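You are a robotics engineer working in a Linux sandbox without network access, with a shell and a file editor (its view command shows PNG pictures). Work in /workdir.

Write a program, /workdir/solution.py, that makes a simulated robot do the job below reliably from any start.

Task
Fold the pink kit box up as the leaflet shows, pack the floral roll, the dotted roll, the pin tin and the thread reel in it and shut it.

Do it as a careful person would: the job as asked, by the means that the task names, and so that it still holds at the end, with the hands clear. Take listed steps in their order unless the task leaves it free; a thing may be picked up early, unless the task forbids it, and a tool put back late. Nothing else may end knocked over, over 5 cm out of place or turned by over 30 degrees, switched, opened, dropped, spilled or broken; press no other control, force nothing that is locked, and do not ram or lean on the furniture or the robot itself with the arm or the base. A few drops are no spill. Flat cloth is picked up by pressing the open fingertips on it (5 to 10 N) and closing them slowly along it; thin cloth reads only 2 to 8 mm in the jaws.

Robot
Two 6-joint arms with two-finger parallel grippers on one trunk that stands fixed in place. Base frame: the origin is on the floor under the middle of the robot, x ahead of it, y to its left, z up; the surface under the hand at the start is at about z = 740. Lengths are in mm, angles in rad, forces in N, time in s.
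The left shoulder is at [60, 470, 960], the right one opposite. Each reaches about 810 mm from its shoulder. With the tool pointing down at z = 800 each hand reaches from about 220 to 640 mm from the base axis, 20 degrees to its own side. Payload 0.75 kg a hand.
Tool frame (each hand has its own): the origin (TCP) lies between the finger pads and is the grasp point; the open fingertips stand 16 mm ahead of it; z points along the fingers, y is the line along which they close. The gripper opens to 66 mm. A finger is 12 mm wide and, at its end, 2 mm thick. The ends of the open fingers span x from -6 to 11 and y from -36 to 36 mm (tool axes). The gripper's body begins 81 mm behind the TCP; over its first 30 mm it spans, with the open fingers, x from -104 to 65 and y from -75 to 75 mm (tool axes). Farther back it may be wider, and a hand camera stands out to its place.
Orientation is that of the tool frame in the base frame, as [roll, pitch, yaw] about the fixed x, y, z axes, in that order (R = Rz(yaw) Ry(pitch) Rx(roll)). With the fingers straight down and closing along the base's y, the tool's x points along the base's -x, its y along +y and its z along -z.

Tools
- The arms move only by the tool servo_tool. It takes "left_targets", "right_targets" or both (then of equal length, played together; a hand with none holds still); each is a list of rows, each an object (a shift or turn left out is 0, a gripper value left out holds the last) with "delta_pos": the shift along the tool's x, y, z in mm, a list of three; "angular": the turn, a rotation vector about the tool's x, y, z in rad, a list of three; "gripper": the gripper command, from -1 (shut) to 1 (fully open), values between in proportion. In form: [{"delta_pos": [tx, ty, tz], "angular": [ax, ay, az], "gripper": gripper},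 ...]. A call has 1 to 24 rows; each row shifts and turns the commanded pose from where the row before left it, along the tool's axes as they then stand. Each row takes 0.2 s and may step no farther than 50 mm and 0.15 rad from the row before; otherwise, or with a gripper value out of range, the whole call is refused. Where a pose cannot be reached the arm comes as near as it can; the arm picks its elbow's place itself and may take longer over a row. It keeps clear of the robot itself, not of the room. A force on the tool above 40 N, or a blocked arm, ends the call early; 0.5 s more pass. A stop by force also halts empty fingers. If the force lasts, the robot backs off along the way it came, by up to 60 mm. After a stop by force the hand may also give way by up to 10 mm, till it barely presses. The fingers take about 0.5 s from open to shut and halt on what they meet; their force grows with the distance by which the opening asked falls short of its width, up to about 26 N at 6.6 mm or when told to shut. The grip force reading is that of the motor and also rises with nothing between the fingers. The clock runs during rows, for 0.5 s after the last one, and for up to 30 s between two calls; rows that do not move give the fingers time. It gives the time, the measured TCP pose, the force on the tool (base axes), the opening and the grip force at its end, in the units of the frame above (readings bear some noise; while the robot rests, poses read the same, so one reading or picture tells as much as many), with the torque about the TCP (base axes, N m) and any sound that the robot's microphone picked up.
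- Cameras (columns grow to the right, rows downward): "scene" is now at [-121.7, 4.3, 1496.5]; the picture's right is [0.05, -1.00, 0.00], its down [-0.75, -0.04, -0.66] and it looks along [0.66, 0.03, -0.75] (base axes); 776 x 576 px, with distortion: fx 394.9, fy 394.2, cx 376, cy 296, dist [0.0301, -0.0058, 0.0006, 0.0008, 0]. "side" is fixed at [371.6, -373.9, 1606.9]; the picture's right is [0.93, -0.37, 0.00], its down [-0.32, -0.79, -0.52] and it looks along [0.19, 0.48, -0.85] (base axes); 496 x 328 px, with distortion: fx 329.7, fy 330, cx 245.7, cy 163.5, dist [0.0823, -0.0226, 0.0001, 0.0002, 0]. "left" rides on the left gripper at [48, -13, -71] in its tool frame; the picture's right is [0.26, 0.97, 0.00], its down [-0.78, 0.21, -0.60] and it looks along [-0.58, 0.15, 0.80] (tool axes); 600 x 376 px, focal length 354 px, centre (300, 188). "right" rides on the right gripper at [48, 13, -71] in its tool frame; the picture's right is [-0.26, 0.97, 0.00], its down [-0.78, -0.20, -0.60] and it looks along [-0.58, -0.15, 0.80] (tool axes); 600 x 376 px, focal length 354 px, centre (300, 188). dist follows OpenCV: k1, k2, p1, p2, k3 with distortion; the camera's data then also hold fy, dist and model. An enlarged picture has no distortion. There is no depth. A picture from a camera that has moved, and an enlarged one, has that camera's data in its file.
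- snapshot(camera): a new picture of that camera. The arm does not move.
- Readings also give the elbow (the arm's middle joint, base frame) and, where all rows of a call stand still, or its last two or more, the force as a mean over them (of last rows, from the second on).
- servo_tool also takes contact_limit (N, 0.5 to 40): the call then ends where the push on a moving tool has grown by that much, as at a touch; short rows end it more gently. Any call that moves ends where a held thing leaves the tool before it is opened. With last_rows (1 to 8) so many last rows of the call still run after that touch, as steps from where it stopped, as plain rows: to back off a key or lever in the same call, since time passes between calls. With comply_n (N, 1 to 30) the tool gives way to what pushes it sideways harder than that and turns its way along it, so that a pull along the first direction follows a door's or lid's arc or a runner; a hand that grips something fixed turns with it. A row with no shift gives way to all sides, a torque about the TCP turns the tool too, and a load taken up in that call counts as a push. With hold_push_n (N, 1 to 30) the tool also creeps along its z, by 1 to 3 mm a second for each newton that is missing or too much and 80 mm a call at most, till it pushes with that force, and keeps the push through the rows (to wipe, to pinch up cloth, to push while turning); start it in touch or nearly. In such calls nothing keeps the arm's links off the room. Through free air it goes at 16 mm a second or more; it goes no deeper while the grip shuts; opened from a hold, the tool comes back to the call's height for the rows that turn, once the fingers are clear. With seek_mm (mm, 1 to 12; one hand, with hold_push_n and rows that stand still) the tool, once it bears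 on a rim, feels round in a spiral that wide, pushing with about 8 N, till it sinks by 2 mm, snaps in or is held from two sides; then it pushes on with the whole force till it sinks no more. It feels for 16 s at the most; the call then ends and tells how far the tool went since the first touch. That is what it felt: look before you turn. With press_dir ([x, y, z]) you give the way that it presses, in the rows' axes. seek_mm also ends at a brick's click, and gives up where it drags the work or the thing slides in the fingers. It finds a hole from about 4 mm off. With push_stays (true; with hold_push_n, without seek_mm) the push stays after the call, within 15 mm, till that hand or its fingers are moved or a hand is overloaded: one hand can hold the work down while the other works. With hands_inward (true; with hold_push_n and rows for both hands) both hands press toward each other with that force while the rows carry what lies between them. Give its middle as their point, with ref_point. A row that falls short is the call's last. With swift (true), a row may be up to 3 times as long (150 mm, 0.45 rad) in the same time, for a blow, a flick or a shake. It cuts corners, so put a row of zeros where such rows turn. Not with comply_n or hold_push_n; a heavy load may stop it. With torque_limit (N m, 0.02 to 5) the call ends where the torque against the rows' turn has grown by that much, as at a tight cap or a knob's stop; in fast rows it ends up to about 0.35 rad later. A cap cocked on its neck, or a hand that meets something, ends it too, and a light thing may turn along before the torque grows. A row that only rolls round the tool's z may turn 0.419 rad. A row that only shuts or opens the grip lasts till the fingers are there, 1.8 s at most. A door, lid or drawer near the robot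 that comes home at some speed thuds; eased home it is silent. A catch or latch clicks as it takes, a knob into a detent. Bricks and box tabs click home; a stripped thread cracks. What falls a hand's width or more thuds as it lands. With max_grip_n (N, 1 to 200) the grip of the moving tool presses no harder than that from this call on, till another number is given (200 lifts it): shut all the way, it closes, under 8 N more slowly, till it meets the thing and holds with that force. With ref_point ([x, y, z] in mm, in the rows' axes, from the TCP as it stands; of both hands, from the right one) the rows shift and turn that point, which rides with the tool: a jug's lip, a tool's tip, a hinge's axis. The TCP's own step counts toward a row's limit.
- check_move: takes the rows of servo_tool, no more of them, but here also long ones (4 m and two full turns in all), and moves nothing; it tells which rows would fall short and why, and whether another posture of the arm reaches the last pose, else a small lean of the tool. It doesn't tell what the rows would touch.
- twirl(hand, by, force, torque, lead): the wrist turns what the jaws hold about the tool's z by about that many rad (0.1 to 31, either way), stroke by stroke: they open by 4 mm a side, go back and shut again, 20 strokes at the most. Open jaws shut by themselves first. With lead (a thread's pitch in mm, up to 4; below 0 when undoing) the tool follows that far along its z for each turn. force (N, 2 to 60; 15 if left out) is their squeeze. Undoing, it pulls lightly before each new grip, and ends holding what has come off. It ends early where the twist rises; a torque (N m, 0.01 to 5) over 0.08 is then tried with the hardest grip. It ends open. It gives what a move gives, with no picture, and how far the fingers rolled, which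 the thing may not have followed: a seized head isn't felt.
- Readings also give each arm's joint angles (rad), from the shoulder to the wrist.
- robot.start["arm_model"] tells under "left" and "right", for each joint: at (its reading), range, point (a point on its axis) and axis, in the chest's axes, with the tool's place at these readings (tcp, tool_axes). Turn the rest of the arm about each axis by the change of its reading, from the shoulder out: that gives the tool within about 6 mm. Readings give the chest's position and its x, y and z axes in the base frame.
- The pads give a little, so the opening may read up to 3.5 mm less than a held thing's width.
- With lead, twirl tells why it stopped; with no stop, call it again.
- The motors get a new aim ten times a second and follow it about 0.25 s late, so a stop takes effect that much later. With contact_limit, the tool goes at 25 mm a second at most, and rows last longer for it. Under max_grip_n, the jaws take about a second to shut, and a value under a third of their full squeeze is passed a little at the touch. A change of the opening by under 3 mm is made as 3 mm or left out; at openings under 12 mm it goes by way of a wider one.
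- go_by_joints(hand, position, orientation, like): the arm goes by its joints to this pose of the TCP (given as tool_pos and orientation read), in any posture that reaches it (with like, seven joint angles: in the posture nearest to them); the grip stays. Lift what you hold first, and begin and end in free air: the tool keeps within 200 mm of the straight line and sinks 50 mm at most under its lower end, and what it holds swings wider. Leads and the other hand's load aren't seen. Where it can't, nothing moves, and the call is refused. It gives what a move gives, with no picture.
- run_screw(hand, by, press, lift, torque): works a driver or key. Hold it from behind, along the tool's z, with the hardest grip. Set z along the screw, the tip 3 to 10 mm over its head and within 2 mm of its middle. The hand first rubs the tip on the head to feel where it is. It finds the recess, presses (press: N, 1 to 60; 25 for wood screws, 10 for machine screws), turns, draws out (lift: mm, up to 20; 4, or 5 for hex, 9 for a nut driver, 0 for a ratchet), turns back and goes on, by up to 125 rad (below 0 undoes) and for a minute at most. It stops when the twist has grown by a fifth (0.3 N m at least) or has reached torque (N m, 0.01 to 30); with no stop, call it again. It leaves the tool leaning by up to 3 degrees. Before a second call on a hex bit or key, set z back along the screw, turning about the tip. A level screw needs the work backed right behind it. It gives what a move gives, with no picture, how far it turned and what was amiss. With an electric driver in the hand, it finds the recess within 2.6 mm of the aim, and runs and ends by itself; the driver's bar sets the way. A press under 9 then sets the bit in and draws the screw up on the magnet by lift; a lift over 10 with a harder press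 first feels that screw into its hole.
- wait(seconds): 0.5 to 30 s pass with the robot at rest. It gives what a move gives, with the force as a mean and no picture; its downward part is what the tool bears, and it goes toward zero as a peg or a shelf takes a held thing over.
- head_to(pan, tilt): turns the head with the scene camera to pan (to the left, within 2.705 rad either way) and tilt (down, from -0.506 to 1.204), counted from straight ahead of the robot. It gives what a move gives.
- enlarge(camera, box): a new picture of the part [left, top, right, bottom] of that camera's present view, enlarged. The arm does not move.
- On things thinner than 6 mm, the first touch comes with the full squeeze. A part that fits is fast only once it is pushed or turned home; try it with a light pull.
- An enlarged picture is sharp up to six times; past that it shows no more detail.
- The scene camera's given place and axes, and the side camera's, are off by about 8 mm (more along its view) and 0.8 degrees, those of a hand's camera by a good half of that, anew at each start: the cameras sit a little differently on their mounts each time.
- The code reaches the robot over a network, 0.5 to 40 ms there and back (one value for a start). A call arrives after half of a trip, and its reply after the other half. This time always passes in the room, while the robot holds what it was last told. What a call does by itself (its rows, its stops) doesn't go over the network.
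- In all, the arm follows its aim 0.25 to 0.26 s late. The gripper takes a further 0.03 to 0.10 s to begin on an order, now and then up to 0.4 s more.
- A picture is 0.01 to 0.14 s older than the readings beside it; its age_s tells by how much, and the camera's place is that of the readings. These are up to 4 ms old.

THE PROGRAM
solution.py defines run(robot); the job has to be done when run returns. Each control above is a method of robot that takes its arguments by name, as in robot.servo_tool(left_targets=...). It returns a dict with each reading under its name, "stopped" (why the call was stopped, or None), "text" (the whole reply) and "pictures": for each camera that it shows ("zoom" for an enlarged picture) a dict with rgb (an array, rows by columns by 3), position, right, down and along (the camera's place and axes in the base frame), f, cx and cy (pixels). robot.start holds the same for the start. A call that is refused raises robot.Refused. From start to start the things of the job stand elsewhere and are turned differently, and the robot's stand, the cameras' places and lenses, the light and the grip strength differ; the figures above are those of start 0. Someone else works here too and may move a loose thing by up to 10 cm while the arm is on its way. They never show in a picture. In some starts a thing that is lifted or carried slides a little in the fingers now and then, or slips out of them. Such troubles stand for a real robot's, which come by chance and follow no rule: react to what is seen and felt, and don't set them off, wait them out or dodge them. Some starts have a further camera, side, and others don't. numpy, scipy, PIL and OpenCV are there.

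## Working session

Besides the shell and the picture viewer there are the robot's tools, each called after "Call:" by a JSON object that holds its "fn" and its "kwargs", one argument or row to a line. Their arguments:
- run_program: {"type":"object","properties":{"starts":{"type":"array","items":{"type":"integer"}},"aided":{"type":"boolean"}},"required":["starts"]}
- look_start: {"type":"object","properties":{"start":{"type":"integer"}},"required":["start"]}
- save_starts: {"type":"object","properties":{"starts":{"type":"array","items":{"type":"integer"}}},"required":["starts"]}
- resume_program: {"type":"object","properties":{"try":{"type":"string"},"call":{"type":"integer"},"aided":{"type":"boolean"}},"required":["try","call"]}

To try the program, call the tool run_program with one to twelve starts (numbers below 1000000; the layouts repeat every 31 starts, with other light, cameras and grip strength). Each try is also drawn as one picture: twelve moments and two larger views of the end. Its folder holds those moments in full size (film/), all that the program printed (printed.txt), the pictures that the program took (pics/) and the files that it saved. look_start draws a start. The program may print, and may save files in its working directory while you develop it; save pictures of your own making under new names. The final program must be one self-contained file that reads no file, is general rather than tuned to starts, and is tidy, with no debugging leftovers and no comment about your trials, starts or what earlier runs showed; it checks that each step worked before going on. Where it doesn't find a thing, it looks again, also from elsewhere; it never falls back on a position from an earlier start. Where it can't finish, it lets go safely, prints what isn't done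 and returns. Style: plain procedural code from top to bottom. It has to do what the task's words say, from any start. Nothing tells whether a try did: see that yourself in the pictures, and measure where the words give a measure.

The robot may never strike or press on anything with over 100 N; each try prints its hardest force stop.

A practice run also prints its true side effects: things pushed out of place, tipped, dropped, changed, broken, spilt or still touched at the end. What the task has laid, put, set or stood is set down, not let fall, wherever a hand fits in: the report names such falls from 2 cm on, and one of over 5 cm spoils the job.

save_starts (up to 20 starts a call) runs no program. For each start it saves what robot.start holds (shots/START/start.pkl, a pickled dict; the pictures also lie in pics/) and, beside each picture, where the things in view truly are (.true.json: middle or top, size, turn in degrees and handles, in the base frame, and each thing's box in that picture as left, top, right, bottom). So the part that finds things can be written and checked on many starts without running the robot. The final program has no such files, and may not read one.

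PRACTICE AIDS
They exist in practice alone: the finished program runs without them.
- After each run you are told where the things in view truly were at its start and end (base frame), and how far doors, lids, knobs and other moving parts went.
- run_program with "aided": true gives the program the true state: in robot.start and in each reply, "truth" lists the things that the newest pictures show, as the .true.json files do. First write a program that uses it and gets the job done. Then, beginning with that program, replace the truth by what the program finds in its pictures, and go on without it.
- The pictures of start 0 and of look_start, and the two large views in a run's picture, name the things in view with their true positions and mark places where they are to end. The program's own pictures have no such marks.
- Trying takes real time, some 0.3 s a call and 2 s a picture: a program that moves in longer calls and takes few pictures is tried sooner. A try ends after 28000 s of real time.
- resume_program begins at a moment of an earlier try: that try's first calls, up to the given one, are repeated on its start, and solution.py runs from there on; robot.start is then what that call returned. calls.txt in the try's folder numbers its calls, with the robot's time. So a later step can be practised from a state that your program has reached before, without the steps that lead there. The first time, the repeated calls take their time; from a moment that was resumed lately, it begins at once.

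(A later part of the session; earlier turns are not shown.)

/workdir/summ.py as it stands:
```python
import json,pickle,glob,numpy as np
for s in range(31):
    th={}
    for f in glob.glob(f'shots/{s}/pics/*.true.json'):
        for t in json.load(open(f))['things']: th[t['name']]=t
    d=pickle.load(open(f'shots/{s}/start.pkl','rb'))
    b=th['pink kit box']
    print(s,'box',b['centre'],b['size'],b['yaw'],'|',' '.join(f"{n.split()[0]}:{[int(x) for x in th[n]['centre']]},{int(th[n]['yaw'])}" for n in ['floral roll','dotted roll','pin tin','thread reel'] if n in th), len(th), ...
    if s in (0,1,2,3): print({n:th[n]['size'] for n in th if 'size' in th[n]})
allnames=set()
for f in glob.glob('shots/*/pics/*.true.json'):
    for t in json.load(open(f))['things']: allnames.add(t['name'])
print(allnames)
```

```bash
cd /workdir; cat src/f_two.py src/g_lid.py src/y_run.py src/z_dbg.py src/ld.py src/o1.py src/t1.py
```

```text
# ---------------------------------------------------------------- the ears

def clamp_side(h, name, v, leans, force=18., flips=(1, -1)):
    """Hold a raised side by its faces and press it on the table."""
    cost, lean, flip = min((strain(h, [side_grip(name, v, r, lean, flip) for r in (20, 62)]) + k / 2, lean, flip)
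                           for k, lean in enumerate(leans) for flip in flips)
    debug('clamp', name, 'cost %.1f' % cost, lean, flip)  #D
    p, R = side_grip(name, v, 20, lean, flip)[:2]
    grip_card(h, side_grip(name, v, 62, lean, flip), (p, R))
    play({h: [touch(p + R @ TIP, R, -f * UP) for f in np.linspace(0, force, 4)]}, 1)
    return lambda angle: side_grip(name, v, 20, lean, flip, angle)[:2]


def ear_path(name, R, angles):
    """The shut fingers lead an ear round its crease."""
    _, (u, v), (_, out), _ = PANELS[name]
    finger = np.array([[x * (5 + .34 * s), y * (2.55 + .42 * s), -s] for x in (1, -1) for y in (1, -1) for s in (0, 20)]) @ R.T
    path = []
    for a in angles:
        F, t = placed(name, {name: a})
        path.append(touch(t + F @ [np.sign(u) * 126.5, v + out * 33, -CARD / 2 - np.max(finger @ F[:, 2])], R, 2 * F[:, 2]))
    return path


def sweep_ear(h, name, goal):
    """Lead an ear round to the angle goal, let the crease set, and come away."""
    start, az = S.ang[name] - 28, azimuth(spot(*PANELS[name][1]) - shoulder(h))
    def cost(R):
        path = ear_path(name, R, np.linspace(start, goal, 6))
        return strain(h, path + [raised(path[3], 70)]) + 3 * (1 + R[2, 2]) + max(0, 60 - gap(h, path)) / 10
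    R = min((down(az + yaw, lean, az + sway) for yaw in (0, 30, -30, 60, -60, 90, -90)
             for lean, sway in ((0, 0), (10, 0), (20, 0), (30, 0), (20, 30 * -SIGN[h]), (30, 30 * -SIGN[h]))), key=cost)
    debug('ear', name, 'goal %.0f cost %.1f lean %.0f' % (goal, cost(R), deg(np.arccos(-R[2, 2]))))  #D
    travel(h, ear_path(name, R, [start])[0], width=0, still=1)
    trim(h)
    play({h: ear_path(name, R, ramp(start, goal, 9))}, 1)
    call('wait', seconds=10)
    peek(name)  #D
    path = ear_path(name, R, ramp(goal, goal * S.keep - 14, 10))
    above = raised(path[-1], 60)
    play({h: path + line(path[-1], above, 20) + line(above, (above[0] + along(0, 50 * SIGN[h], 25), R))})


def fold_ear(name, least, best):
    """One hand holds the side, the other turns its ear in."""
    h, side = 'left' if 'back' in name else 'right', PANELS[name][0]
    clamp_side(other(h), side, *((-55, (42, 48)) if h == 'left' else (15, (-25, -32))))
    for _ in range(3):
        if S.ang[name] < least:
            goal = min(best / S.keep, 166)
            sweep_ear(h, name, goal - 4)
            look({name: (max(0, S.ang[name] - 10), 125)})
            if S.ang[name] > 66:
                S.keep = np.clip(S.ang[name] / goal, .5, .85)
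    lift_off(other(h), 70, 36)


def fold_ears():
    calibrate('right', 4)
    for name, best in (('left back ear', 89), ('right back ear', 91), ('right front ear', 89), ('left front ear', 89)):
        for _ in range(4):
            if S.ang[name] < 81 and not attempt(fold_ear, name, 81, best):
                park()
                look({name: (0, 125), PANELS[name][0]: (55, 110)})
                bring_to_station()
        if S.ang[name] < 74:
            raise Unfinished('the %s would not stay in' % name)
        if name.endswith('right back ear'):
            park('right')


# ---------------------------------------------------------------- the front

FRONT = ('front wall', 'wall top', 'inner wall')


def straddle(v, z, lean, w, finger, force=(0, 0), width=None, sway=15):
    """The right hand with its jaws along v, w apart. One finger (+1 inner, -1 outer) has its tip at v, z."""
    yaw = deg(S.box[2])
    R = rotv(along(rad(lean), 0)) @ down(yaw, sway, yaw)
    return touch(spot(12, v, z), R, along(0, *force), width, TIP + [0, finger * w / 2, 0])


def hold_base():
    """The left hand presses the box's floor on the table."""
    az = deg(S.box[2]) - 100
    R, at = down(az + 45, 40, az), spot(0, 48, CARD + 3.2)
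    travel('left', touch(at + 8 * UP, R), 120, 0, 1)
    trim('left')
    play({'left': [touch(at + 3 * UP, R)] + [touch(at, R, -f * UP) for f in np.linspace(0, 21, 5)]}, 1)


def scoop_front():
    """The right hand's outer finger goes under the front's lifted edge and scoops it up till the front wall stands."""
    hold_base()
    way = [(-184, 2.5, 38, 0), (-165, 2.5, 38, 1), (-157, 18, 38, 1), (-142, 36, 36, 1), (-118, 44, 32, 3), (-95, 44, 28, 5), (-81, 41, 25, 5)]
    travel('right', straddle(-184, 11, 38, 65, -1, sway=0), width=66, still=1)
    trim('right')
    play({'right': [straddle(v, z, lean, 65, -1, (f, 0), sway=0) for v, z, lean, f in through(way, [6, 5, 5])]}, 1)
    call('wait', seconds=6)
    peek('front wall')  #D
    back = [(-80, 41, 25), (-120, 50, 30), (-175, 72, 35), (-195, 80, 35)]
    play({'right': [straddle(v, z, lean, 65, -1, sway=0) for v, z, lean in through(back, [9, 9, 5])]})
    lift_off('left', 100)


def roll_step(wall, roll, lean, radius, squeeze):
    """The inner fingertip on the inner wall, which is rolled over by an angle; the outer finger backs the front wall."""
    top = min(88, max(roll / 2, roll - 15))
    angles = dict(zip(FRONT, (wall, top, roll - top)))
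    F, t = placed('inner wall', angles, np.zeros(3))
    tip, normal = (t + F @ [0, -128.4 - radius, -CARD / 2])[1:], F[1:, 2]
    F, t = placed('front wall', angles, np.zeros(3))
    corner, face = (t + F @ [0, -123, -CARD / 2])[1:], F[1:, 2]
    out, up = -heading(lean)[:2], heading(lean + 90)[:2]
    tip = tip + out * 2.5 * (normal @ out < 0)
    w = min(50, max((corner - tip) @ face / (out @ face), (corner - tip) @ (out - .11 * up))) if roll > 60 else 50
    force = normal * np.interp(roll, [15, 30], [50, 170]) / max(radius, 12)
    return straddle(tip[0], tip[1] - TABLE, lean, w, 1, (max(force[0], 0), force[1]), w - squeeze)


def roll_front():
    """The left hand holds a side upright. The right rolls the inner wall over and in, and pinches it home."""
    h, (wall, top, inner) = 'right', (S.ang[name] for name in FRONT)
    grip = clamp_side('left', 'right side', 20, (-28,), 21, (1,))
    play({'left': [touch(p + R @ TIP, R, along(-3, 0, -21)) for p, R in map(grip, ramp(S.ang['right side'], 94, 4))]}, 1)
    roll = top + inner
    over = [(wall - 12, roll, 35, 30, 0), (89, max(20, roll), 35, 30, 0)]
    over += [x for x in ((89, 45, 35, 26, 0), (89, 75, 32, 14, 0)) if x[1] > roll] + [(89, 108, 25, 10, 0)]
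    around = [over[-1], (89, 112, 15, 32, 0), (89, 135, -2, 36, 3), (89, 150, -3, 37, 3)]
    over, around = ([roll_step(*x) for x in through(way, [5, 8, 5, 5])] for way in (over, around))
    before = over[0][0] + along(0, -22, 0), over[0][1]
    travel(h, before, width=50)
    play({h: line(before, over[0], 12)}, 1, max_grip_n=200)
    trim(h)
    play({h: over}, 3)
    note(h, 'over')  #D
    play({h: around}, 1)
    note(h, 'around')  #D
    play({h: [straddle(-78.5, 10, lean, 26, -1, (2, -3)) for lean in (-5, -7)]}, 2)
    play({h: [straddle(-78.5, 10, -7, w, -1, (2, 0), w - 8) for w in (22, 18, 15, 8)]}, 2)
    note(h, 'pinched')  #D
    play({h: [straddle(-78.5, 10, 0, 10, -1, (2, -4))]}, 4, max_grip_n=6)
    play({h: [straddle(-78.5, 10, 0, 10, -1, width=24)]}, 3, max_grip_n=200)
    note(h, 'eased')  #D
    play({h: [straddle(-73, z, lean, 0, 1, width=50) for z, lean in ((12, 0), (12, 0), (25, 0), (45, 5), (70, 10), (100, 10))]})
    lift_off('left', 90, 36)


def look_at_front(ranges, hands=('right',)):
    look(dict(zip(FRONT, ranges)), hands)
    return [S.ang[name] for name in FRONT]


def fold_front():
    """Lift the front's edge, scoop the front wall up, and roll the inner wall in till its tabs click."""
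    bring_to_station()
    shunned = []
    for _ in range(16):
        wall, top, inner = (S.ang[name] for name in FRONT)
        if wall > 82 and top + inner > 168:
            return park()
        if wall > 30:
            checkpoint('raised%d' % _)  #D
            S.ang.update(zip(FRONT, (90, 85, 95) if attempt(roll_front) and S.clicks else (60, 50, 40)))
            S.bent |= set(SIDES)
            look_at_front([(30, 100), (0, 110), (0, 110)])
        elif 51 * np.sin(rad(wall + top)) + 45 * np.sin(rad(wall)) + 44 * np.sin(rad(inner)) > 3.5:
            attempt(scoop_front)
            look_at_front([(0, 90), (0, 40), (0, 30)])
        else:
            park('left')
            attempt(stroke, 'right', 'wall top', 32, 8, shunned)
            S.bent |= set(FRONT)
            look({'wall top': (0, 24)}, ['right'])
        bring_to_station(24)
    raise Unfinished('the front wall would not lock')


def fold_wings():
    """The wings must stand in past upright. The flap stays half open, so that it will press on the front wall."""
    bring_to_station()
    for name in ('left lid wing', 'right lid wing'):
        raise_panel(name, 92, 100)
    raise_panel('lid flap', 44, 54)
    park()


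# ---------------------------------------------------------------- the lid

def flap_grip(grip, wall, lid, r=20, width=None):
    """The jaws across the lid's flap, r from its crease."""
    u, lean, flip = grip
    F, t = placed('lid flap', {'back wall': wall, 'lid': lid})
    z, y = F @ [np.sin(rad(lean)), -np.cos(rad(lean)), 0], flip * F[:, 2]
    return touch(t + F @ [u, 264.7 + r, 0], np.stack([np.cross(y, z), y, z], 1), width=width)


def lid_push(wall, lid, r, w, force):
    """The left hand's rear fingertip on the outside of the lid, r from its crease."""
    F, t = placed('lid', {'back wall': wall, 'lid': lid})
    yaw, tip = deg(S.box[2]), TIP + [0, w / 2 + 2.5 * (wall + lid > 128), 0]
    return touch(t + F @ [15, 121.4 + r, -CARD / 2], down(yaw, 52, yaw - 90), force * F[:, 2], w, tip)


def corner_grip(lid, r=52, lean=None, w=None, force=3.):
    """The left hand's front fingertip on the lid, r from its crease, and its rear one behind the back wall."""
    F, t = placed('lid', {'back wall': 90, 'lid': lid}, np.zeros(3))
    _, v, z = t + F @ [0, 121.4 + r, -CARD / 2] - TABLE * UP
    if lean is None:
        lean, w = azimuth((78 - v, z - 36)), np.hypot(78 - v, z - 36)
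    yaw = deg(S.box[2])
    return touch(spot(15, v, z), down(yaw, lean, yaw - 90), force * along(*F[:, 2]), w, TIP - [0, w / 2 + 1, 0])


def front_finger(v, z, lean=58, force=(0, 0)):
    """The right hand in front of the box, its shut fingers pointing at it; their upper edge ends at v, z."""
    yaw = deg(S.box[2])
    return touch(spot(-15, v, z), down(yaw, lean, yaw + 90), along(0, *force), 0, TIP + [0, 2.5, 0])


def hold_front():
    travel('right', front_finger(-58, 60), 130, 0, 1)
    trim('right')
    play({'right': [front_finger(-58, 54)] + [front_finger(-58, 51, force=(0, -f)) for f in (0, 7, 14, 21)]}, 1)


def lift_lid():
    """Lift the lid by its flap, so that it stays high enough for a finger to get under it."""
    h, way = 'left', through([(S.ang['back wall'], S.ang['lid']), (S.ang['back wall'] + 10, 6), (58, 12)], [4, 4])
    grips = [(u, lean, flip) for u in (-20, 0, 20, -40) for lean in (0, 15, 30) for flip in (1, -1)]
    grip = min(grips, key=lambda g: strain(h, [flap_grip(g, *x) for x in way[::4]]) + g[1] / 20 + abs(g[0]) / 100)
    grip_card(h, flap_grip(grip, *way[0], 55), flap_grip(grip, *way[0]))
    play({h: [flap_grip(grip, *x) for x in way]}, 1)
    call('wait', seconds=4)
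    rest = 58 * S.keep - 6, 2
    play({h: [flap_grip(grip, *x) for x in through([way[-1], rest], [6, 6])]})
    play({h: [flap_grip(grip, *rest, r, 40) for r in (20, 20, 20, 35, 55, 75)]})


def swing_lid():
    """Push the lid over from behind, then take its corner with the back wall between the fingers, half shut."""
    h, wall, lid = 'left', S.ang['back wall'], S.ang['lid']
    if wall + lid < 60:
        way = [(wall - 6, lid, 185, 65, 0), (wall - 6, lid, 125, 65, 0), (wall + 10, lid, 125, 65, 2), (75, 12, 125, 65, 2), (90, 20, 125, 65, 2)]
    else:
        way = [(wall - 18, lid, 185, 65, 0), (wall - 12, lid, 125, 65, 0), (90, min(lid, 45), 125, 65, 2)]
    way += [(90, 45, 120, 65, 2), (90, 46, 56, 65, 3), (90, 46, 56, 44, 3)][:2]
    path = [lid_push(*x) for x in through(way, [5, 5, 15])]
    corner = [corner_grip(*x) for x in through([(46, 118, 38, 65), (52, 80, 30, 65), (60, 52, 23, 65), (60, 52, 36, 65)], [4, 8, 5, 15])]
    travel(h, path[0], 160 if wall + lid < 60 else 290, 65, 1)
    trim(h)
    play({h: path}, 1)
    peek('lid')  #D
    play({h: corner + [corner_grip(60)]}, 1)


def tuck_flap():
    """The right hand comes over the flap and draws it in behind the front wall; the left presses the lid home."""
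    h, lag = 'right', np.clip(S.ang['back wall'] + S.ang['lid'] - 150, -8, 10)
    leave = [front_finger(-58, 51, force=(0, -10)), front_finger(-58, 51), front_finger(-75, 58), front_finger(-100, 62)]
    play({h: leave + [front_finger(*x) for x in ((-114, 80, 50), (-112, 110, 40), (-92, 118, 32), (-81, 112, 28))]}, 1)
    trim(h)
    play({'left': [corner_grip(68 - lag)]}, 1)
    peek('lid flap')  #D
    for v, z, force in ((-81, 88, (.5, -1)), (-72, 72, (3, -1)), (-64, 60, (4, -1)), (-63, 53, (5, 0))):
        goal = front_finger(v, z, 28, force)
        play({h: line(aimed(h), goal, 4, goal[2])}, 1)
        note(h, 'draw')  #D
    for lid, force in ((74, 6), (78, 10)):
        play({'left': [corner_grip(lid - lag, force=force)]}, 2)
        note(h, 'lower')  #D
    play({h: [front_finger(v, z, 28, (f, 0)) for v, z, f in ((-63, 53, 2), (-68, 54, 0), (-82, 60, 0), (-110, 75, 0), (-140, 110, 0))]})
    press_lid()


def press_lid():
    for lid, force in ((82, 10), (86, 10), (90, 14), (90, 19)):
        play({'left': [corner_grip(lid, force=force)]}, 2)
    note('left', 'pressed')  #D
    call('wait', seconds=12)
    play({'left': [corner_grip(90, 52, 10, 65, force) for force in (12, 6, 0)]}, 1)
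    lift_off('left', 190)


def close_lid():
    hold_front()
    for _ in range(3):
        if S.ang['back wall'] + S.ang['lid'] < 14:
            lift_lid()
            look({'back wall': (0, 50)}, ['left'])
    checkpoint('lifted')  #D
    swing_lid()
    S.ang.update({'back wall': 90, 'lid': 62})
    look({'lid': (40, 85)})
    checkpoint('half')  #D
    tuck_flap()
    S.ang.update({'back wall': 88, 'lid': 93, 'lid flap': 85})


def shut_lid():
    S.bent |= {'back wall', 'lid', 'lid flap'}
    for _ in range(4):
        attempt(close_lid)
        park(height=260)
        call('wait', seconds=5)
        look({'lid': (0, 104), 'back wall': (0, 100)}, ['right'])
        if S.ang['back wall'] > 80 and S.ang['back wall'] + S.ang['lid'] > 174:
            return
    raise Unfinished('the lid would not stay shut')


# ---------------------------------------------------------------- the job

def begin(robot):
    S.robot, S.r, S.clicks, S.carrying = robot, robot.start, 0, False
    S.cal, S.knowledge = np.zeros(30), np.diag(DOUBT ** -2.)
    S.box, S.ang, S.bent = np.array([400., 250., 0.]), dict.fromkeys(NAMES, 0.), set()
    S.keep = .6         # the share of a fold that the card keeps when it is let go
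    S.leaflet, S.things = (np.inf, 0., 0.), {}
    S.cmd, S.aim, S.way, S.wrench, S.trim, S.seat = {}, {}, {}, {}, {}, {}
    for h in HANDS:
        (p, R), picture = pose(h), robot.start['pictures'][h]
        S.seat[h] = R.T @ (picture['position'] - p), R.T @ axes_of(picture)
    take_over()


STEPS = [(survey, 'finding the box'), (fold_sides, 'raising the sides'), (fold_ears, 'turning the ears in'),
         (fold_front, 'folding the front wall'), (fold_wings, "folding the lid's wings and flap"),
         (pack, 'packing the things'), (shut_lid, 'shutting the lid')]


def run(robot):
    begin(robot)
    for k, (work, _) in enumerate(STEPS):
        try:
            work()
            checkpoint(work.__name__)  #D
        except (Unfinished, Stopped) as why:
            back_off()
            print('Gave up, as %s. Not done: %s.' % (why, ', '.join(text for _, text in STEPS[k:])))
            return
    print('The box is folded, packed and shut.')


import pickle, time, sys
np.set_printoptions(precision=1, suppress=True, linewidth=180)
G = SimpleNamespace(calls=0, truth={}, looks=0, t0=time.time(), dry=False)
def debug(*a):
    with open('log.txt', 'a') as f: print(*a, file=f)
def listen(name, r):
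    G.calls += 1
    if r.get('truth') and r.get('pictures'):
        if name == 'enlarge': G.truth = {}
        G.truth.update({t['name'].replace('pink kit box ', ''): t for t in r['truth']})
    if r.get('heard'): debug('  HEARD', r['heard'])
def audit(paths): pass
def short(k): return k.replace('left ', 'L').replace('right ', 'R').replace('front ear', 'fe').replace('back ear', 'be').replace('lid wing', 'wg').replace('inner wall', 'inner').replace('front wall', 'front').replace('back wall', 'back').replace('wall top', 'top').replace('lid flap', 'flap')
def compare(moved):
    T = G.truth; b = T.get('pink kit box')
    s = 'c%d t%.0f box %.0f %.0f %.1f' % (G.calls, S.r.get('clock', 0), *S.box[:2], deg(S.box[2]))
    if b: s += ' (%+.0f %+.0f %+.0f)' % (*(S.box[:2] - b['centre'][:2]), deg(wrap(S.box[2] - rad(b['yaw']))))
    for k in NAMES:
        t = T.get(k, {}).get('now'); bad = t is not None and abs(t - S.ang[k]) > 3
        if k in moved or bad: s += ' %s=%.0f' % (short(k), S.ang[k]) + ('' if t is None else '(%.0f%s)' % (t, '!' * bad))
    debug('  ' + s)
def state(): return {k: v for k, v in vars(S).items() if k not in ('robot', 'r', 'scene')}
def slim(v):
    return SimpleNamespace(**{k: (x.astype('f2') if k in ('red', 'blue', 'light', 'flush', 'pink') else x) for k, x in vars(v).items()})
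def record(views, moved, reaches):
    G.looks += 1
    if RECORD: pickle.dump(dict(S=state(), views=[slim(v) for v in views], moved=moved, reaches=reaches, truth=G.truth), open('look%03d_%d.pkl' % (G.looks, G.calls), 'wb'))
def keep(name, view): pickle.dump(dict(S=state(), view=slim(view), truth=G.truth), open('%s_%d.pkl' % (name, G.calls), 'wb'))
def checkpoint(name):
    d = state(); d['scene'] = SimpleNamespace(**{k: x for k, x in vars(S.scene).items() if np.size(x) < 1000}); d['calls'] = G.calls
    pickle.dump(d, open('ck_%s.pkl' % name, 'wb'))
    debug('== %s done: call %d, clock %.0f, real %.0f |' % (name, G.calls, S.r.get('clock', 0), time.time() - G.t0), ' '.join('%s=%.0f' % (short(k), a) for k, a in S.ang.items() if abs(a) > 1))
def restore(robot):
    import base64, zlib
    d = pickle.loads(zlib.decompress(base64.b64decode(BLOB))); G.calls = d.pop('calls'); vars(S).update(d); S.robot = robot; S.r = robot.start
RECORD = 1
PEEK = 1
def true_thing(name, x):
    t = G.truth.get(name)
    return '(%+.0f %+.0f %+.0f z%.0f tilt %s)' % (*(x[:2] - t['centre'][:2]), (x[2] - t['yaw']) % 180 - 90, t['centre'][2], t['tilt']) if t else ''
def boxed(p): return (p - spot(0, 0)) @ rz(S.box[2])
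def show(h, tag, side, foot, az):
    p, R = pose(h); out = heading(az); t = deg(np.arcsin(R[:, 2] @ out)); I = footing(h, side, az, t) - foot; f = -np.array(S.r[h + '_force'])
    debug('   %s | t%.1f w%.1f g%.0f l%.0f z%.0f I(%.1f %.1f) foot %.1f' % (tag, t, opening(h), S.r[h + '_gripper_force'], -f @ out, -f[2], I @ out, I[2], foot[2] - 743))
def peek(name):
    if not PEEK or not S.robot.start.get('truth'): return
    F, t = placed(name); c = t + F[:, :2] @ PANELS[name][1]
    px = project(S.scene, c); a = 95 * S.scene.focal[0] / norm(c - S.scene.p)
    call('enlarge', camera='scene', box=[int(max(0, px[0] - 1.35 * a)), int(max(0, px[1] - a)), int(px[0] + 1.35 * a), int(px[1] + a)])
    debug('     peek c%d' % G.calls, ' '.join('%s=%.0f' % (short(k), t['now']) for k, t in sorted(G.truth.items()) if abs(t.get('now', 0)) > .9))
def note(h, tag):
    p, R = pose(h); debug('   %s w%.1f g%.0f F' % (tag, opening(h), S.r[h + '_gripper_force']), np.array(S.r[h + '_force']), 'off', p - aimed(h)[0], 'tip', boxed(p + R @ TIP))
    peek('wall top' if S.ang['lid flap'] < 20 else 'lid flap')
from built import *
import glob,sys,built
def fat(v):
    for k in ('red','blue','light','flush','pink'): setattr(v,k,getattr(v,k).astype('f4'))
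    return v
def load(f):
    d=pickle.load(open(f,'rb')); vars(S).update(d['S']); G.truth=d['truth']; S.r={}
    for v in d.get('views',[])+[d['view']]*('view' in d) if 'view' in d else d['views']: fat(v)
    return d
from built import *
import glob,json,sys
class Rb: pass
for s in map(int,sys.argv[1:]):
    d=pickle.load(open(f'../shots/{s}/start.pkl','rb')); r=Rb(); r.start=d
    import built; built.take_over=lambda:None; begin(r); th={}
    for f in glob.glob(f'../shots/{s}/pics/*.true.json'):
        for t in json.load(open(f))['things']: th[t['name'].replace('pink kit box ','')]=t
    G.truth=th
    c=dict(d['pictures']['scene']); K=np.array([[c['f'],0,c['cx']],[0,c.get('fy',c['f']),c['cy']],[0,0,1]]); c['rgb']=cv2.undistort(c['rgb'],K,np.array(c.get('dist',[0]*5),float))
    v=view_of(c,'scene'); t=time.time(); find_room(v); locate_box(v,rad(np.arange(-180,180,4))); t1=time.time()
    print(s,S.near,S.right,S.leaflet,end=' '); read_box([v],{},(8,4,3)); compare({})
    t2=time.time(); ok=read_box([v,view_of(d['pictures']['left'],'left')],{},(64,32,16,8,3)); print('      ',deg(offset('left')),'%.1f %.1f %.1f'%(t1-t,t2-t1,time.time()-t2))
def run(robot):
    begin(robot); survey(); checkpoint('survey')
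    np.set_printoptions(precision=2)
    for h in HANDS: print(h, deg(offset(h)), S.cal[FIRST[h]+6:FIRST[h]+9])
    print(S.cal[24:27], deg(S.cal[27:]))
    keep('things', scene_view(np.array([[x, y, TABLE] for x in (230, 660) for y in (-400, 180)])))
```

```bash
cd /workdir; ls -t dev | head -30; ls runs | tail -12; ls runs/058_start0
```

```text
c1.py
e37.py
k_lid.py
ck_half.pkl
e36.py
ck_lifted.pkl
e35.py
e34.py
ck_packed.pkl
e33.py
e32.py
e31.py
k_two.py
b.sh
e30.py
ck_wings.pkl
e29.py
k_fold.py
ck_rolled.pkl
e28.py
k_dbg.py
k_core.py
ck_closed.pkl
e27.py
ck_around.pkl
x_dbg2.py
e26.py
d1.py
ck_raised.pkl
050_start23
051_start23
052_start23
053_start23
054_start23
055_start23
056_start23
057_start23
058_start0
058_start19
058_start27
058_start8
calls.txt
ck_survey.pkl
film
film.png
look001_7.pkl
look002_11.pkl
look003_14.pkl
look004_17.pkl
look005_20.pkl
look006_23.pkl
look007_26.pkl
look008_30.pkl
look009_33.pkl
overview_6.pkl
pics
printed.txt
solution.py
things_35.pkl
```

```bash
cd /workdir; python3 summ.py; cat src/o2.py src/o3.py
```

```text
0 box [550.0, 267.0, 741.0] [203.0, 153.0, 3.0] 4.0 | floral:[587, -66, 754],-55 dotted:[597, -192, 754],-45 pin:[416, -183, 750],-107 thread:[486, -79, 757],-180 16 [0.1, -0.0, 960.3] ['scene', 'right', 'left', 'side']
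{'pink kit box': [203.0, 153.0, 3.0], 'floral roll': [36.0, 100.0, 28.0], 'pink kit box inside': [176.0, 116.0], 'dotted roll': [36.0, 100.0, 28.0], 'pin tin': [40.0, 58.0, 20.0], 'thread reel': [32.0, 32.0, 34.0]}
1 box [367.0, 251.0, 741.0] [203.0, 153.0, 3.0] -10.0 | floral:[446, -67, 754],-73 dotted:[370, -201, 754],104 pin:[260, -169, 750],-126 thread:[338, -105, 757],168 16 [0.1, 0.3, 960.1] ['scene', 'right', 'left', 'side']
{'pink kit box': [203.0, 153.0, 3.0], 'floral roll': [36.0, 100.0, 28.0], 'pink kit box inside': [176.0, 116.0], 'dotted roll': [36.0, 100.0, 28.0], 'pin tin': [40.0, 58.0, 20.0], 'thread reel': [32.0, 32.0, 34.0]}
2 box [394.0, 224.0, 741.0] [203.0, 153.0, 3.0] -71.0 | floral:[510, -2, 754],-66 dotted:[464, -139, 754],97 pin:[331, -125, 750],-96 thread:[316, -40, 757],-166 16 [0.1, -0.1, 959.9] ['scene', 'right', 'left', 'side']
{'pink kit box': [203.0, 153.0, 3.0], 'floral roll': [36.0, 100.0, 28.0], 'pink kit box inside': [176.0, 116.0], 'dotted roll': [36.0, 100.0, 28.0], 'pin tin': [40.0, 58.0, 20.0], 'thread reel': [32.0, 32.0, 34.0]}
3 box [360.0, 323.0, 741.0] [203.0, 153.0, 3.0] 35.0 | floral:[445, -17, 754],-75 dotted:[451, -133, 754],59 pin:[262, -133, 750],-83 thread:[307, -38, 757],-148 16 [-0.1, -0.0, 960.1] ['scene', 'right', 'left', 'side']
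{'pink kit box': [203.0, 153.0, 3.0], 'floral roll': [36.0, 100.0, 28.0], 'pink kit box inside': [176.0, 116.0], 'dotted roll': [36.0, 100.0, 28.0], 'pin tin': [40.0, 58.0, 20.0], 'thread reel': [32.0, 32.0, 34.0]}
4 box [506.0, 218.0, 741.0] [203.0, 153.0, 3.0] 0.0 | floral:[567, -110, 754],72 dotted:[536, -186, 754],96 pin:[434, -146, 750],-99 thread:[371, -64, 757],-149 16 [0.3, 0.1, 960.1] ['scene', 'right', 'left', 'side']
5 box [313.0, 300.0, 741.0] [203.0, 153.0, 3.0] -81.0 | floral:[422, 34, 754],33 dotted:[392, -101, 754],8 pin:[288, -53, 750],-113 thread:[277, 33, 757],-157 16 [-0.1, 0.0, 960.0] ['scene', 'right', 'left', 'side']
6 box [337.0, 288.0, 741.0] [203.0, 153.0, 3.0] -66.0 | floral:[377, 52, 754],144 dotted:[492, -29, 754],-15 pin:[269, -93, 750],-95 thread:[270, 18, 757],170 16 [0.2, -0.1, 960.0] ['scene', 'right', 'left', 'side']
7 box [537.0, 308.0, 741.0] [203.0, 153.0, 3.0] -23.0 | floral:[563, 17, 754],86 dotted:[606, -72, 754],-69 pin:[454, -50, 750],-114 thread:[446, 27, 757],-173 13 [0.0, -0.2, 960.0] ['scene', 'right', 'left', 'side']
8 box [320.0, 413.0, 741.0] [203.0, 153.0, 3.0] 18.0 | floral:[435, 94, 754],66 dotted:[485, -51, 754],-147 pin:[325, -7, 750],-87 thread:[321, 75, 757],166 16 [-0.1, -0.2, 960.0] ['scene', 'right', 'left', 'side']
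9 box [508.0, 176.0, 741.0] [203.0, 153.0, 3.0] 8.0 | floral:[560, -101, 754],-148 dotted:[489, -249, 754],28 pin:[390, -250, 750],-112 thread:[392, -118, 757],177 14 [-0.1, -0.2, 959.9] ['scene', 'right', 'left', 'side']
10 box [435.0, 302.0, 741.0] [203.0, 153.0, 3.0] -14.0 | floral:[483, 47, 754],-84 dotted:[530, -42, 754],-56 pin:[329, -100, 750],-71 thread:[360, -1, 757],-174 16 [-0.0, 0.1, 959.9] ['scene', 'right', 'left', 'side']
11 box [376.0, 364.0, 741.0] [203.0, 153.0, 3.0] -57.0 | floral:[481, 45, 754],134 dotted:[496, -62, 754],-81 pin:[331, -64, 750],-93 thread:[384, 36, 757],166 16 [0.0, 0.1, 959.9] ['scene', 'right', 'left', 'side']
12 box [446.0, 244.0, 741.0] [203.0, 153.0, 3.0] 41.0 | floral:[453, -50, 754],-172 dotted:[500, -195, 754],-12 pin:[316, -161, 750],-93 thread:[369, -98, 757],-139 16 [0.0, 0.0, 960.1] ['scene', 'right', 'left', 'side']
13 box [369.0, 365.0, 741.0] [203.0, 153.0, 3.0] 26.0 | floral:[374, 53, 754],-21 dotted:[494, -83, 754],122 pin:[319, -97, 750],-84 thread:[296, 2, 757],-148 16 [0.0, -0.1, 960.0] ['scene', 'right', 'left', 'side']
14 box [453.0, 217.0, 741.0] [203.0, 153.0, 3.0] 26.0 | floral:[466, -114, 754],-122 dotted:[519, -252, 754],-66 pin:[310, -195, 750],-103 thread:[372, -101, 757],172 16 [0.0, 0.1, 959.8] ['scene', 'right', 'left', 'side']
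15 box [334.0, 178.0, 741.0] [203.0, 153.0, 3.0] 23.0 | floral:[436, -90, 754],105 dotted:[411, -192, 754],-160 pin:[274, -190, 750],-102 thread:[286, -54, 757],-148 16 [-0.1, -0.1, 960.2] ['scene', 'right', 'left', 'side']
16 box [422.0, 283.0, 741.0] [203.0, 153.0, 3.0] 45.0 | floral:[492, 46, 754],80 dotted:[443, -94, 754],2 pin:[296, -82, 750],-90 thread:[335, -6, 757],179 16 [0.2, 0.1, 960.0] ['scene', 'right', 'left', 'side']
17 box [339.0, 295.0, 741.0] [203.0, 153.0, 3.0] -19.0 | floral:[448, 28, 754],-97 dotted:[428, -77, 754],6 pin:[329, -104, 750],-64 thread:[261, -6, 757],-179 16 [0.1, -0.1, 960.0] ['scene', 'right', 'left', 'side']
18 box [384.0, 213.0, 741.0] [203.0, 153.0, 3.0] 9.0 | floral:[419, -18, 754],-70 dotted:[469, -130, 754],-56 pin:[337, -97, 750],-97 thread:[272, -6, 757],-178 16 [0.0, 0.1, 960.1] ['scene', 'right', 'left', 'side']
19 box [421.0, 248.0, 741.0] [203.0, 153.0, 3.0] 176.0 | floral:[430, -85, 754],-90 dotted:[406, -200, 754],-73 pin:[293, -168, 750],-84 thread:[273, -78, 757],157 16 [0.1, 0.0, 959.9] ['scene', 'right', 'left', 'side']
20 box [461.0, 159.0, 741.0] [203.0, 153.0, 3.0] 21.0 | floral:[464, -100, 754],104 dotted:[496, -190, 754],113 pin:[337, -172, 750],-108 thread:[351, -105, 757],171 16 [0.1, 0.0, 960.2] ['scene', 'right', 'left', 'side']
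21 box [330.0, 330.0, 741.0] [203.0, 153.0, 3.0] -93.0 | floral:[461, 79, 754],151 dotted:[428, -51, 754],-93 pin:[298, 6, 750],-91 thread:[276, 87, 757],-153 16 [0.1, 0.2, 959.9] ['scene', 'right', 'left', 'side']
22 box [385.0, 256.0, 741.0] [203.0, 153.0, 3.0] -42.0 | floral:[491, -41, 754],-83 dotted:[450, -130, 754],-140 pin:[322, -108, 750],-99 thread:[324, -22, 757],172 16 [0.2, 0.1, 959.9] ['scene', 'right', 'left', 'side']
23 box [433.0, 218.0, 741.0] [203.0, 153.0, 3.0] -5.0 | floral:[382, -68, 754],-16 dotted:[484, -190, 754],75 pin:[279, -169, 750],-100 thread:[299, -107, 757],174 14 [0.2, 0.0, 960.0] ['scene', 'right', 'left', 'side']
24 box [453.0, 213.0, 741.0] [203.0, 153.0, 3.0] 21.0 | floral:[535, -123, 754],173 dotted:[524, -224, 754],-102 pin:[334, -192, 750],-83 thread:[376, -117, 757],-141 16 [0.0, 0.1, 960.1] ['scene', 'right', 'left', 'side']
25 box [401.0, 349.0, 741.0] [203.0, 153.0, 3.0] 39.0 | floral:[451, 29, 754],105 dotted:[453, -93, 754],30 pin:[286, -88, 750],-112 thread:[269, 32, 757],-156 16 [-0.1, 0.0, 960.1] ['scene', 'right', 'left', 'side']
26 box [449.0, 350.0, 741.0] [203.0, 153.0, 3.0] -1.0 | floral:[552, 23, 754],-109 dotted:[558, -90, 754],7 pin:[441, -81, 750],-121 thread:[432, 37, 757],174 16 [0.1, 0.1, 959.8] ['scene', 'right', 'left', 'side']
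27 box [315.0, 170.0, 741.0] [203.0, 153.0, 3.0] -102.0 | floral:[422, -86, 754],93 dotted:[441, -198, 754],52 pin:[305, -154, 750],-84 thread:[305, -61, 757],176 16 [0.1, 0.0, 959.9] ['scene', 'right', 'left', 'side']
28 box [407.0, 340.0, 741.0] [203.0, 153.0, 3.0] -93.0 | floral:[470, 33, 754],46 dotted:[471, -60, 754],83 pin:[362, -104, 750],-74 thread:[320, -5, 757],-151 16 [0.1, -0.0, 960.0] ['scene', 'right', 'left', 'side']
29 box [396.0, 364.0, 741.0] [203.0, 153.0, 3.0] -167.0 | floral:[475, 19, 754],-80 dotted:[462, -72, 754],-52 pin:[312, -47, 750],-102 thread:[291, 24, 757],-159 16 [0.1, 0.0, 959.9] ['scene', 'right', 'left', 'side']
30 box [303.0, 237.0, 741.0] [203.0, 153.0, 3.0] -108.0 | floral:[481, -52, 754],36 dotted:[438, -201, 754],-54 pin:[324, -162, 750],-62 thread:[301, -93, 757],-173 16 [-0.1, 0.0, 960.0] ['scene', 'right', 'left', 'side']
{'pink kit box right lid wing', 'pink kit box front wall', 'pink kit box right front ear', 'pink kit box wall top', 'pink kit box right side', 'pink kit box lid flap', 'pink kit box left back ear', 'pink kit box', 'floral roll', 'pin tin', 'pink kit box inside', 'pink kit box inner wall', 'pink kit box left front ear', 'pink kit box back wall', 'pink kit box right back ear', 'pink kit box left lid wing', 'thread reel', 'pink kit box left side', 'pink kit box lid', 'dotted roll'}
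from ld import *
rows=[]
for s in (0,8,19,27):
    v=load(glob.glob(f'../runs/058_start{s}/overview*')[0])['view']; print(v.size)
    shown,red,blue,light=from_above(v,v.red,v.blue,v.light)
    im=np.stack([128+blue*400,light*1.3,128+red*400],-1).clip(0,255)*(.4+.6*shown[...,None])
    rows.append(im[::-1,::-1].astype('uint8'))
    for x,y in((780,250),(800,100),(850,200),(650,200),(500,-350),(750,600),(800,-300)):
        i,j=x//3,(y+750)//3; print('(%.2f %.2f %.0f)'%(np.median(red[i-4:i+4,j-4:j+4]),np.median(blue[i-4:i+4,j-4:j+4]),np.median(light[i-4:i+4,j-4:j+4])),end=' ')
    print()
cv2.imwrite('../m.png',np.vstack([np.hstack(rows[:2]),np.hstack(rows[2:])]))
from ld import *
rows=[]
for s in (0,8,27):
    d=load(glob.glob(f'../runs/058_start{s}/things*')[0]); v=d['view']; im=cv2.imread(sorted(glob.glob(f'../runs/058_start{s}/pics/*zoom.png'))[-1]); row=[]
    for k in ('floral roll','dotted roll','pin tin','thread reel'):
        u=project(v,np.array(G.truth[k]['centre'])).astype(int); sl=np.s_[u[1]-55:u[1]+55,u[0]-55:u[0]+55]
        r,b=v.red[sl],v.blue[sl]
        cl=np.zeros(r.shape+(3,),'uint8'); cl[(b-r>.3)&(b>.15)]=255,0,0; cl[(b<-.45)&(r<.42)&(r>-.1)]=0,255,255; cl[(r<-.25)&(b<.15)]=0,255,0; cl[r>.42]=0,120,255;cl[(r>.42)&(b>-.24)]=200,150,255; cl[r>.75]=0,0,255
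        row+=[(255*(im[sl]/255)**.7).astype('uint8'),cl]; print(k[:3],np.percentile(r[45:65,48:62],[10,50,90])*100,np.percentile(b[45:65,48:62],[10,50,90])*100,end='')
    print(); rows.append(np.hstack(row))
cv2.imwrite('../m.png',cv2.resize(np.vstack(rows),None,fx=1.6,fy=1.6))
```

```bash
cd /workdir; cat dev/e36.py; cat dev/e37.py; cat dev/k_lid.py | head -80
```

```text
def run(robot):
    restore(robot); h='left'; r='right'
    S.ang['back wall']=23
    a,b=S.ang['back wall'],S.ang['lid']
    way=through([(a-6,b,185,52,65,0),(a-6,b,125,52,65,0),(a+10,b,125,52,65,2),(75,12,125,52,65,2),(90,20,125,52,65,2),(90,45,120,52,65,2),(90,46,56,52,65,3),(90,46,56,44,65,3)],[5,5,15,5,10])
    path=[lid_push(*x,u=15) for x in way]
    corner=[corner_grip(*x) for x in through([(46,118,38,65),(52,80,30,65),(60,52,23,65),(60,52,36,65)],[4,8,5,15])]+[corner_grip(60,52)]
    print(strain(h,path+corner),min(gap(h,x,aimed('right')) for x in path+corner))
    travel(h,*path[0][:2],height=900,width=65,still=1); trim(h)
    play({h:path[:14]},1); peek('lid')
    play({h:path[14:]},1); peek('lid')
    play({h:corner},1); peek('lid'); look((0,-30,30),130); print(state()); checkpoint('half')
    way=[(-58,51,(0,-10)),(-58,51),(-75,58),(-100,62),(-112,80),(-108,120),(-85,130),(-70,120)]
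    play({r:[front_finger(*x) for x in way]},1); trim(r); peek('lid flap')
    for (v,z,f,lid) in ((-64,105,1,60),(-62,90,4,66),(-61,75,6,72),(-61,63,6,76),(-62,56,6,79)):
        play({r:line(aimed(r),front_finger(v,z)[:2],5,front_finger(v,z,(f,0))[2]),h:[corner_grip(lid,52)]},1); peek('lid flap'); print(B(pose(r)[0]+pose(r)[1]@TIP))
    checkpoint('entered')
    play({h:[corner_grip(81,52,force=6)]})
    play({r:[front_finger(*x) for x in ((-66,56),(-80,60),(-110,75))]}); peek('lid flap')
    for lid,f in ((85,8),(88,10),(90,14),(90,20)):
        play({h:[corner_grip(lid,52,force=f)]},2); print(lid,f,S.r['left_force']); peek('lid flap')
    checkpoint('shut')
    call('wait',seconds=10)
    lift_off(h); peek('lid flap'); park(); call('wait',seconds=10); lookall()
def run(robot):
    restore(robot); h='left'; r='right'
    way=[(-58,51,(0,-10),58,-15),(-58,51,(0,0),58,-15),(-75,58),(-100,62),(-114,80,(0,0),50),(-112,110,(0,0),40),(-92,118,(0,0),32),(-81,112,(0,0),28)]
    print(strain(r,[front_finger(-62,52,lean=28),front_finger(-80,112,lean=28)]),gap(r,front_finger(-62,52,lean=28),corner_grip(78,52)))
    play({r:[front_finger(*x) for x in way]},1); trim(r); play({h:[corner_grip(64,52)]},1); peek('lid flap')
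    for (v,z,f) in ((-81,88,(.5,-1)),(-72,72,(3,-1)),(-64,60,(4,-1)),(-63,53,(5,0))):
        play({r:line(aimed(r),front_finger(v,z,lean=28)[:2],4,front_finger(v,z,f,28)[2])},1); peek('lid flap'); print(B(pose(r)[0]+pose(r)[1]@TIP))
    checkpoint('entered')
    for x,f in ((70,6),(74,10),(78,12)):
        play({h:[corner_grip(x,52,force=f)]},2); peek('lid flap'); print(B(pose(r)[0]+pose(r)[1]@TIP))
    play({r:[front_finger(*x,28) for x in ((-63,53,(2,0)),(-68,54,(0,0)),(-82,60,(0,0)),(-110,75,(0,0)))]}); peek('lid flap')
    for lid,f in ((85,10),(90,14),(90,20)):
        play({h:[corner_grip(lid,52,force=f)]},2); print(lid,f,S.r['left_force']); peek('lid flap')
    checkpoint('shut')
    call('wait',seconds=10)
    play({h:[corner_grip(90,52,10,65,f) for f in (12,6,0)]},1); peek('lid flap')
    lift_off(h); peek('lid flap'); park(); call('wait',seconds=10); lookall()
# ---------------------------------------------------------------- the lid

def flap_grip(grip, wall, lid, flap, r=20, width=None):
    """The jaws across the lid's flap, r from its crease."""
    u, lean, flip = grip
    F, t = placed('lid flap', angles={'back wall': wall, 'lid': lid, 'lid flap': flap})
    z, y = F @ [np.sin(rad(lean)), -np.cos(rad(lean)), 0], flip * F[:, 2]
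    R = np.stack([np.cross(y, z), y, z], 1)
    return step(t + F @ [u, 264.7 + r, 0] - R @ TIP, R, width=width)


def lid_push(wall, lid, r, lean, w, force, u=0):
    """The left hand's rear fingertip on the outside of the lid, r from its crease."""
    F, t = placed('lid', angles={'back wall': wall, 'lid': lid})
    yaw = deg(S.box[2])
    R = down(yaw, lean, yaw - 90)
    tip = np.array([TIP_X, w / 2 + 2.5 * (wall + lid + lean > 180), TIP_Z])
    return step(t + F @ [u, 121.4 + r, -CARD / 2] - R @ tip, R, push(R, tip, force * F[:, 2]), w)


def lift_lid(h):
    flap = S.ang['lid flap']
    way = through([(0, 0, flap), (10, 6, flap), (58, 12, flap)], [4, 4])
    cost, grip = min((strain(h, [flap_grip(g, *x) for x in way[::4]]) + abs(g[1]) / 20, g) for g in [(u, lean, f) for u in (-40, -20) for lean in (0, 15, 30) for f in (1, -1)])
    debug('flap strain', cost, grip, min(gap(h, flap_grip(grip, *x), aimed(other(h))) for x in way))
    travel(h, *flap_grip(grip, 0, 0, flap, 55)[:2], width=36)
    go(h, *flap_grip(grip, 0, 0, flap)[:2], pace=14, still=1)
    trim(h)
    jaws(h, 0, 4, max_grip_n=200)
    play({h: [flap_grip(grip, *x) for x in way]}, 1)
    debug(opening(h)); peek('lid')
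    call('wait', seconds=4)
    play({h: [flap_grip(grip, *x) for x in through([way[-1], (29, 2, flap)], [6, 6])]})
    play({h: [flap_grip(grip, 29, 2, flap, r, 40) for r in (20, 20, 20, 35, 55, 75)]})


def front_finger(v, z, force=(0, 0), lean=58, u=-5):
    """The right hand lies low in front of the box, its shut fingers pointing at it; their upper edge ends at v, z."""
    yaw = deg(S.box[2])
    R, tip = down(yaw + 180 * S.turned, lean, yaw + 90), TIP + [0, 2.5 - 5 * S.turned, 0]
    return step(W(u, v, z) - R @ tip, R, push(R, tip, D(0, *force)), 0)


def corner_grip(lid, r, lean=None, w=None, force=3., u=15):
    """The left hand's front fingertip on the lid, r from its crease, and its rear one behind the back wall."""
    F, t = placed('lid', np.zeros(3), {'back wall': 90, 'lid': lid})
    _, v, z = t + F @ [0, 121.4 + r, -CARD / 2] - TABLE * UP
    if lean is None:
        lean, w = deg(np.arctan2(z - 36, 78 - v)), np.hypot(z - 36, 78 - v)
    yaw = deg(S.box[2])
    R, tip = down(yaw, lean, yaw - 90), TIP - [0, w / 2 + 1, 0]
    return step(W(u, v, z) - R @ tip, R, push(R, tip, force * D(*F[:, 2])), w)
```

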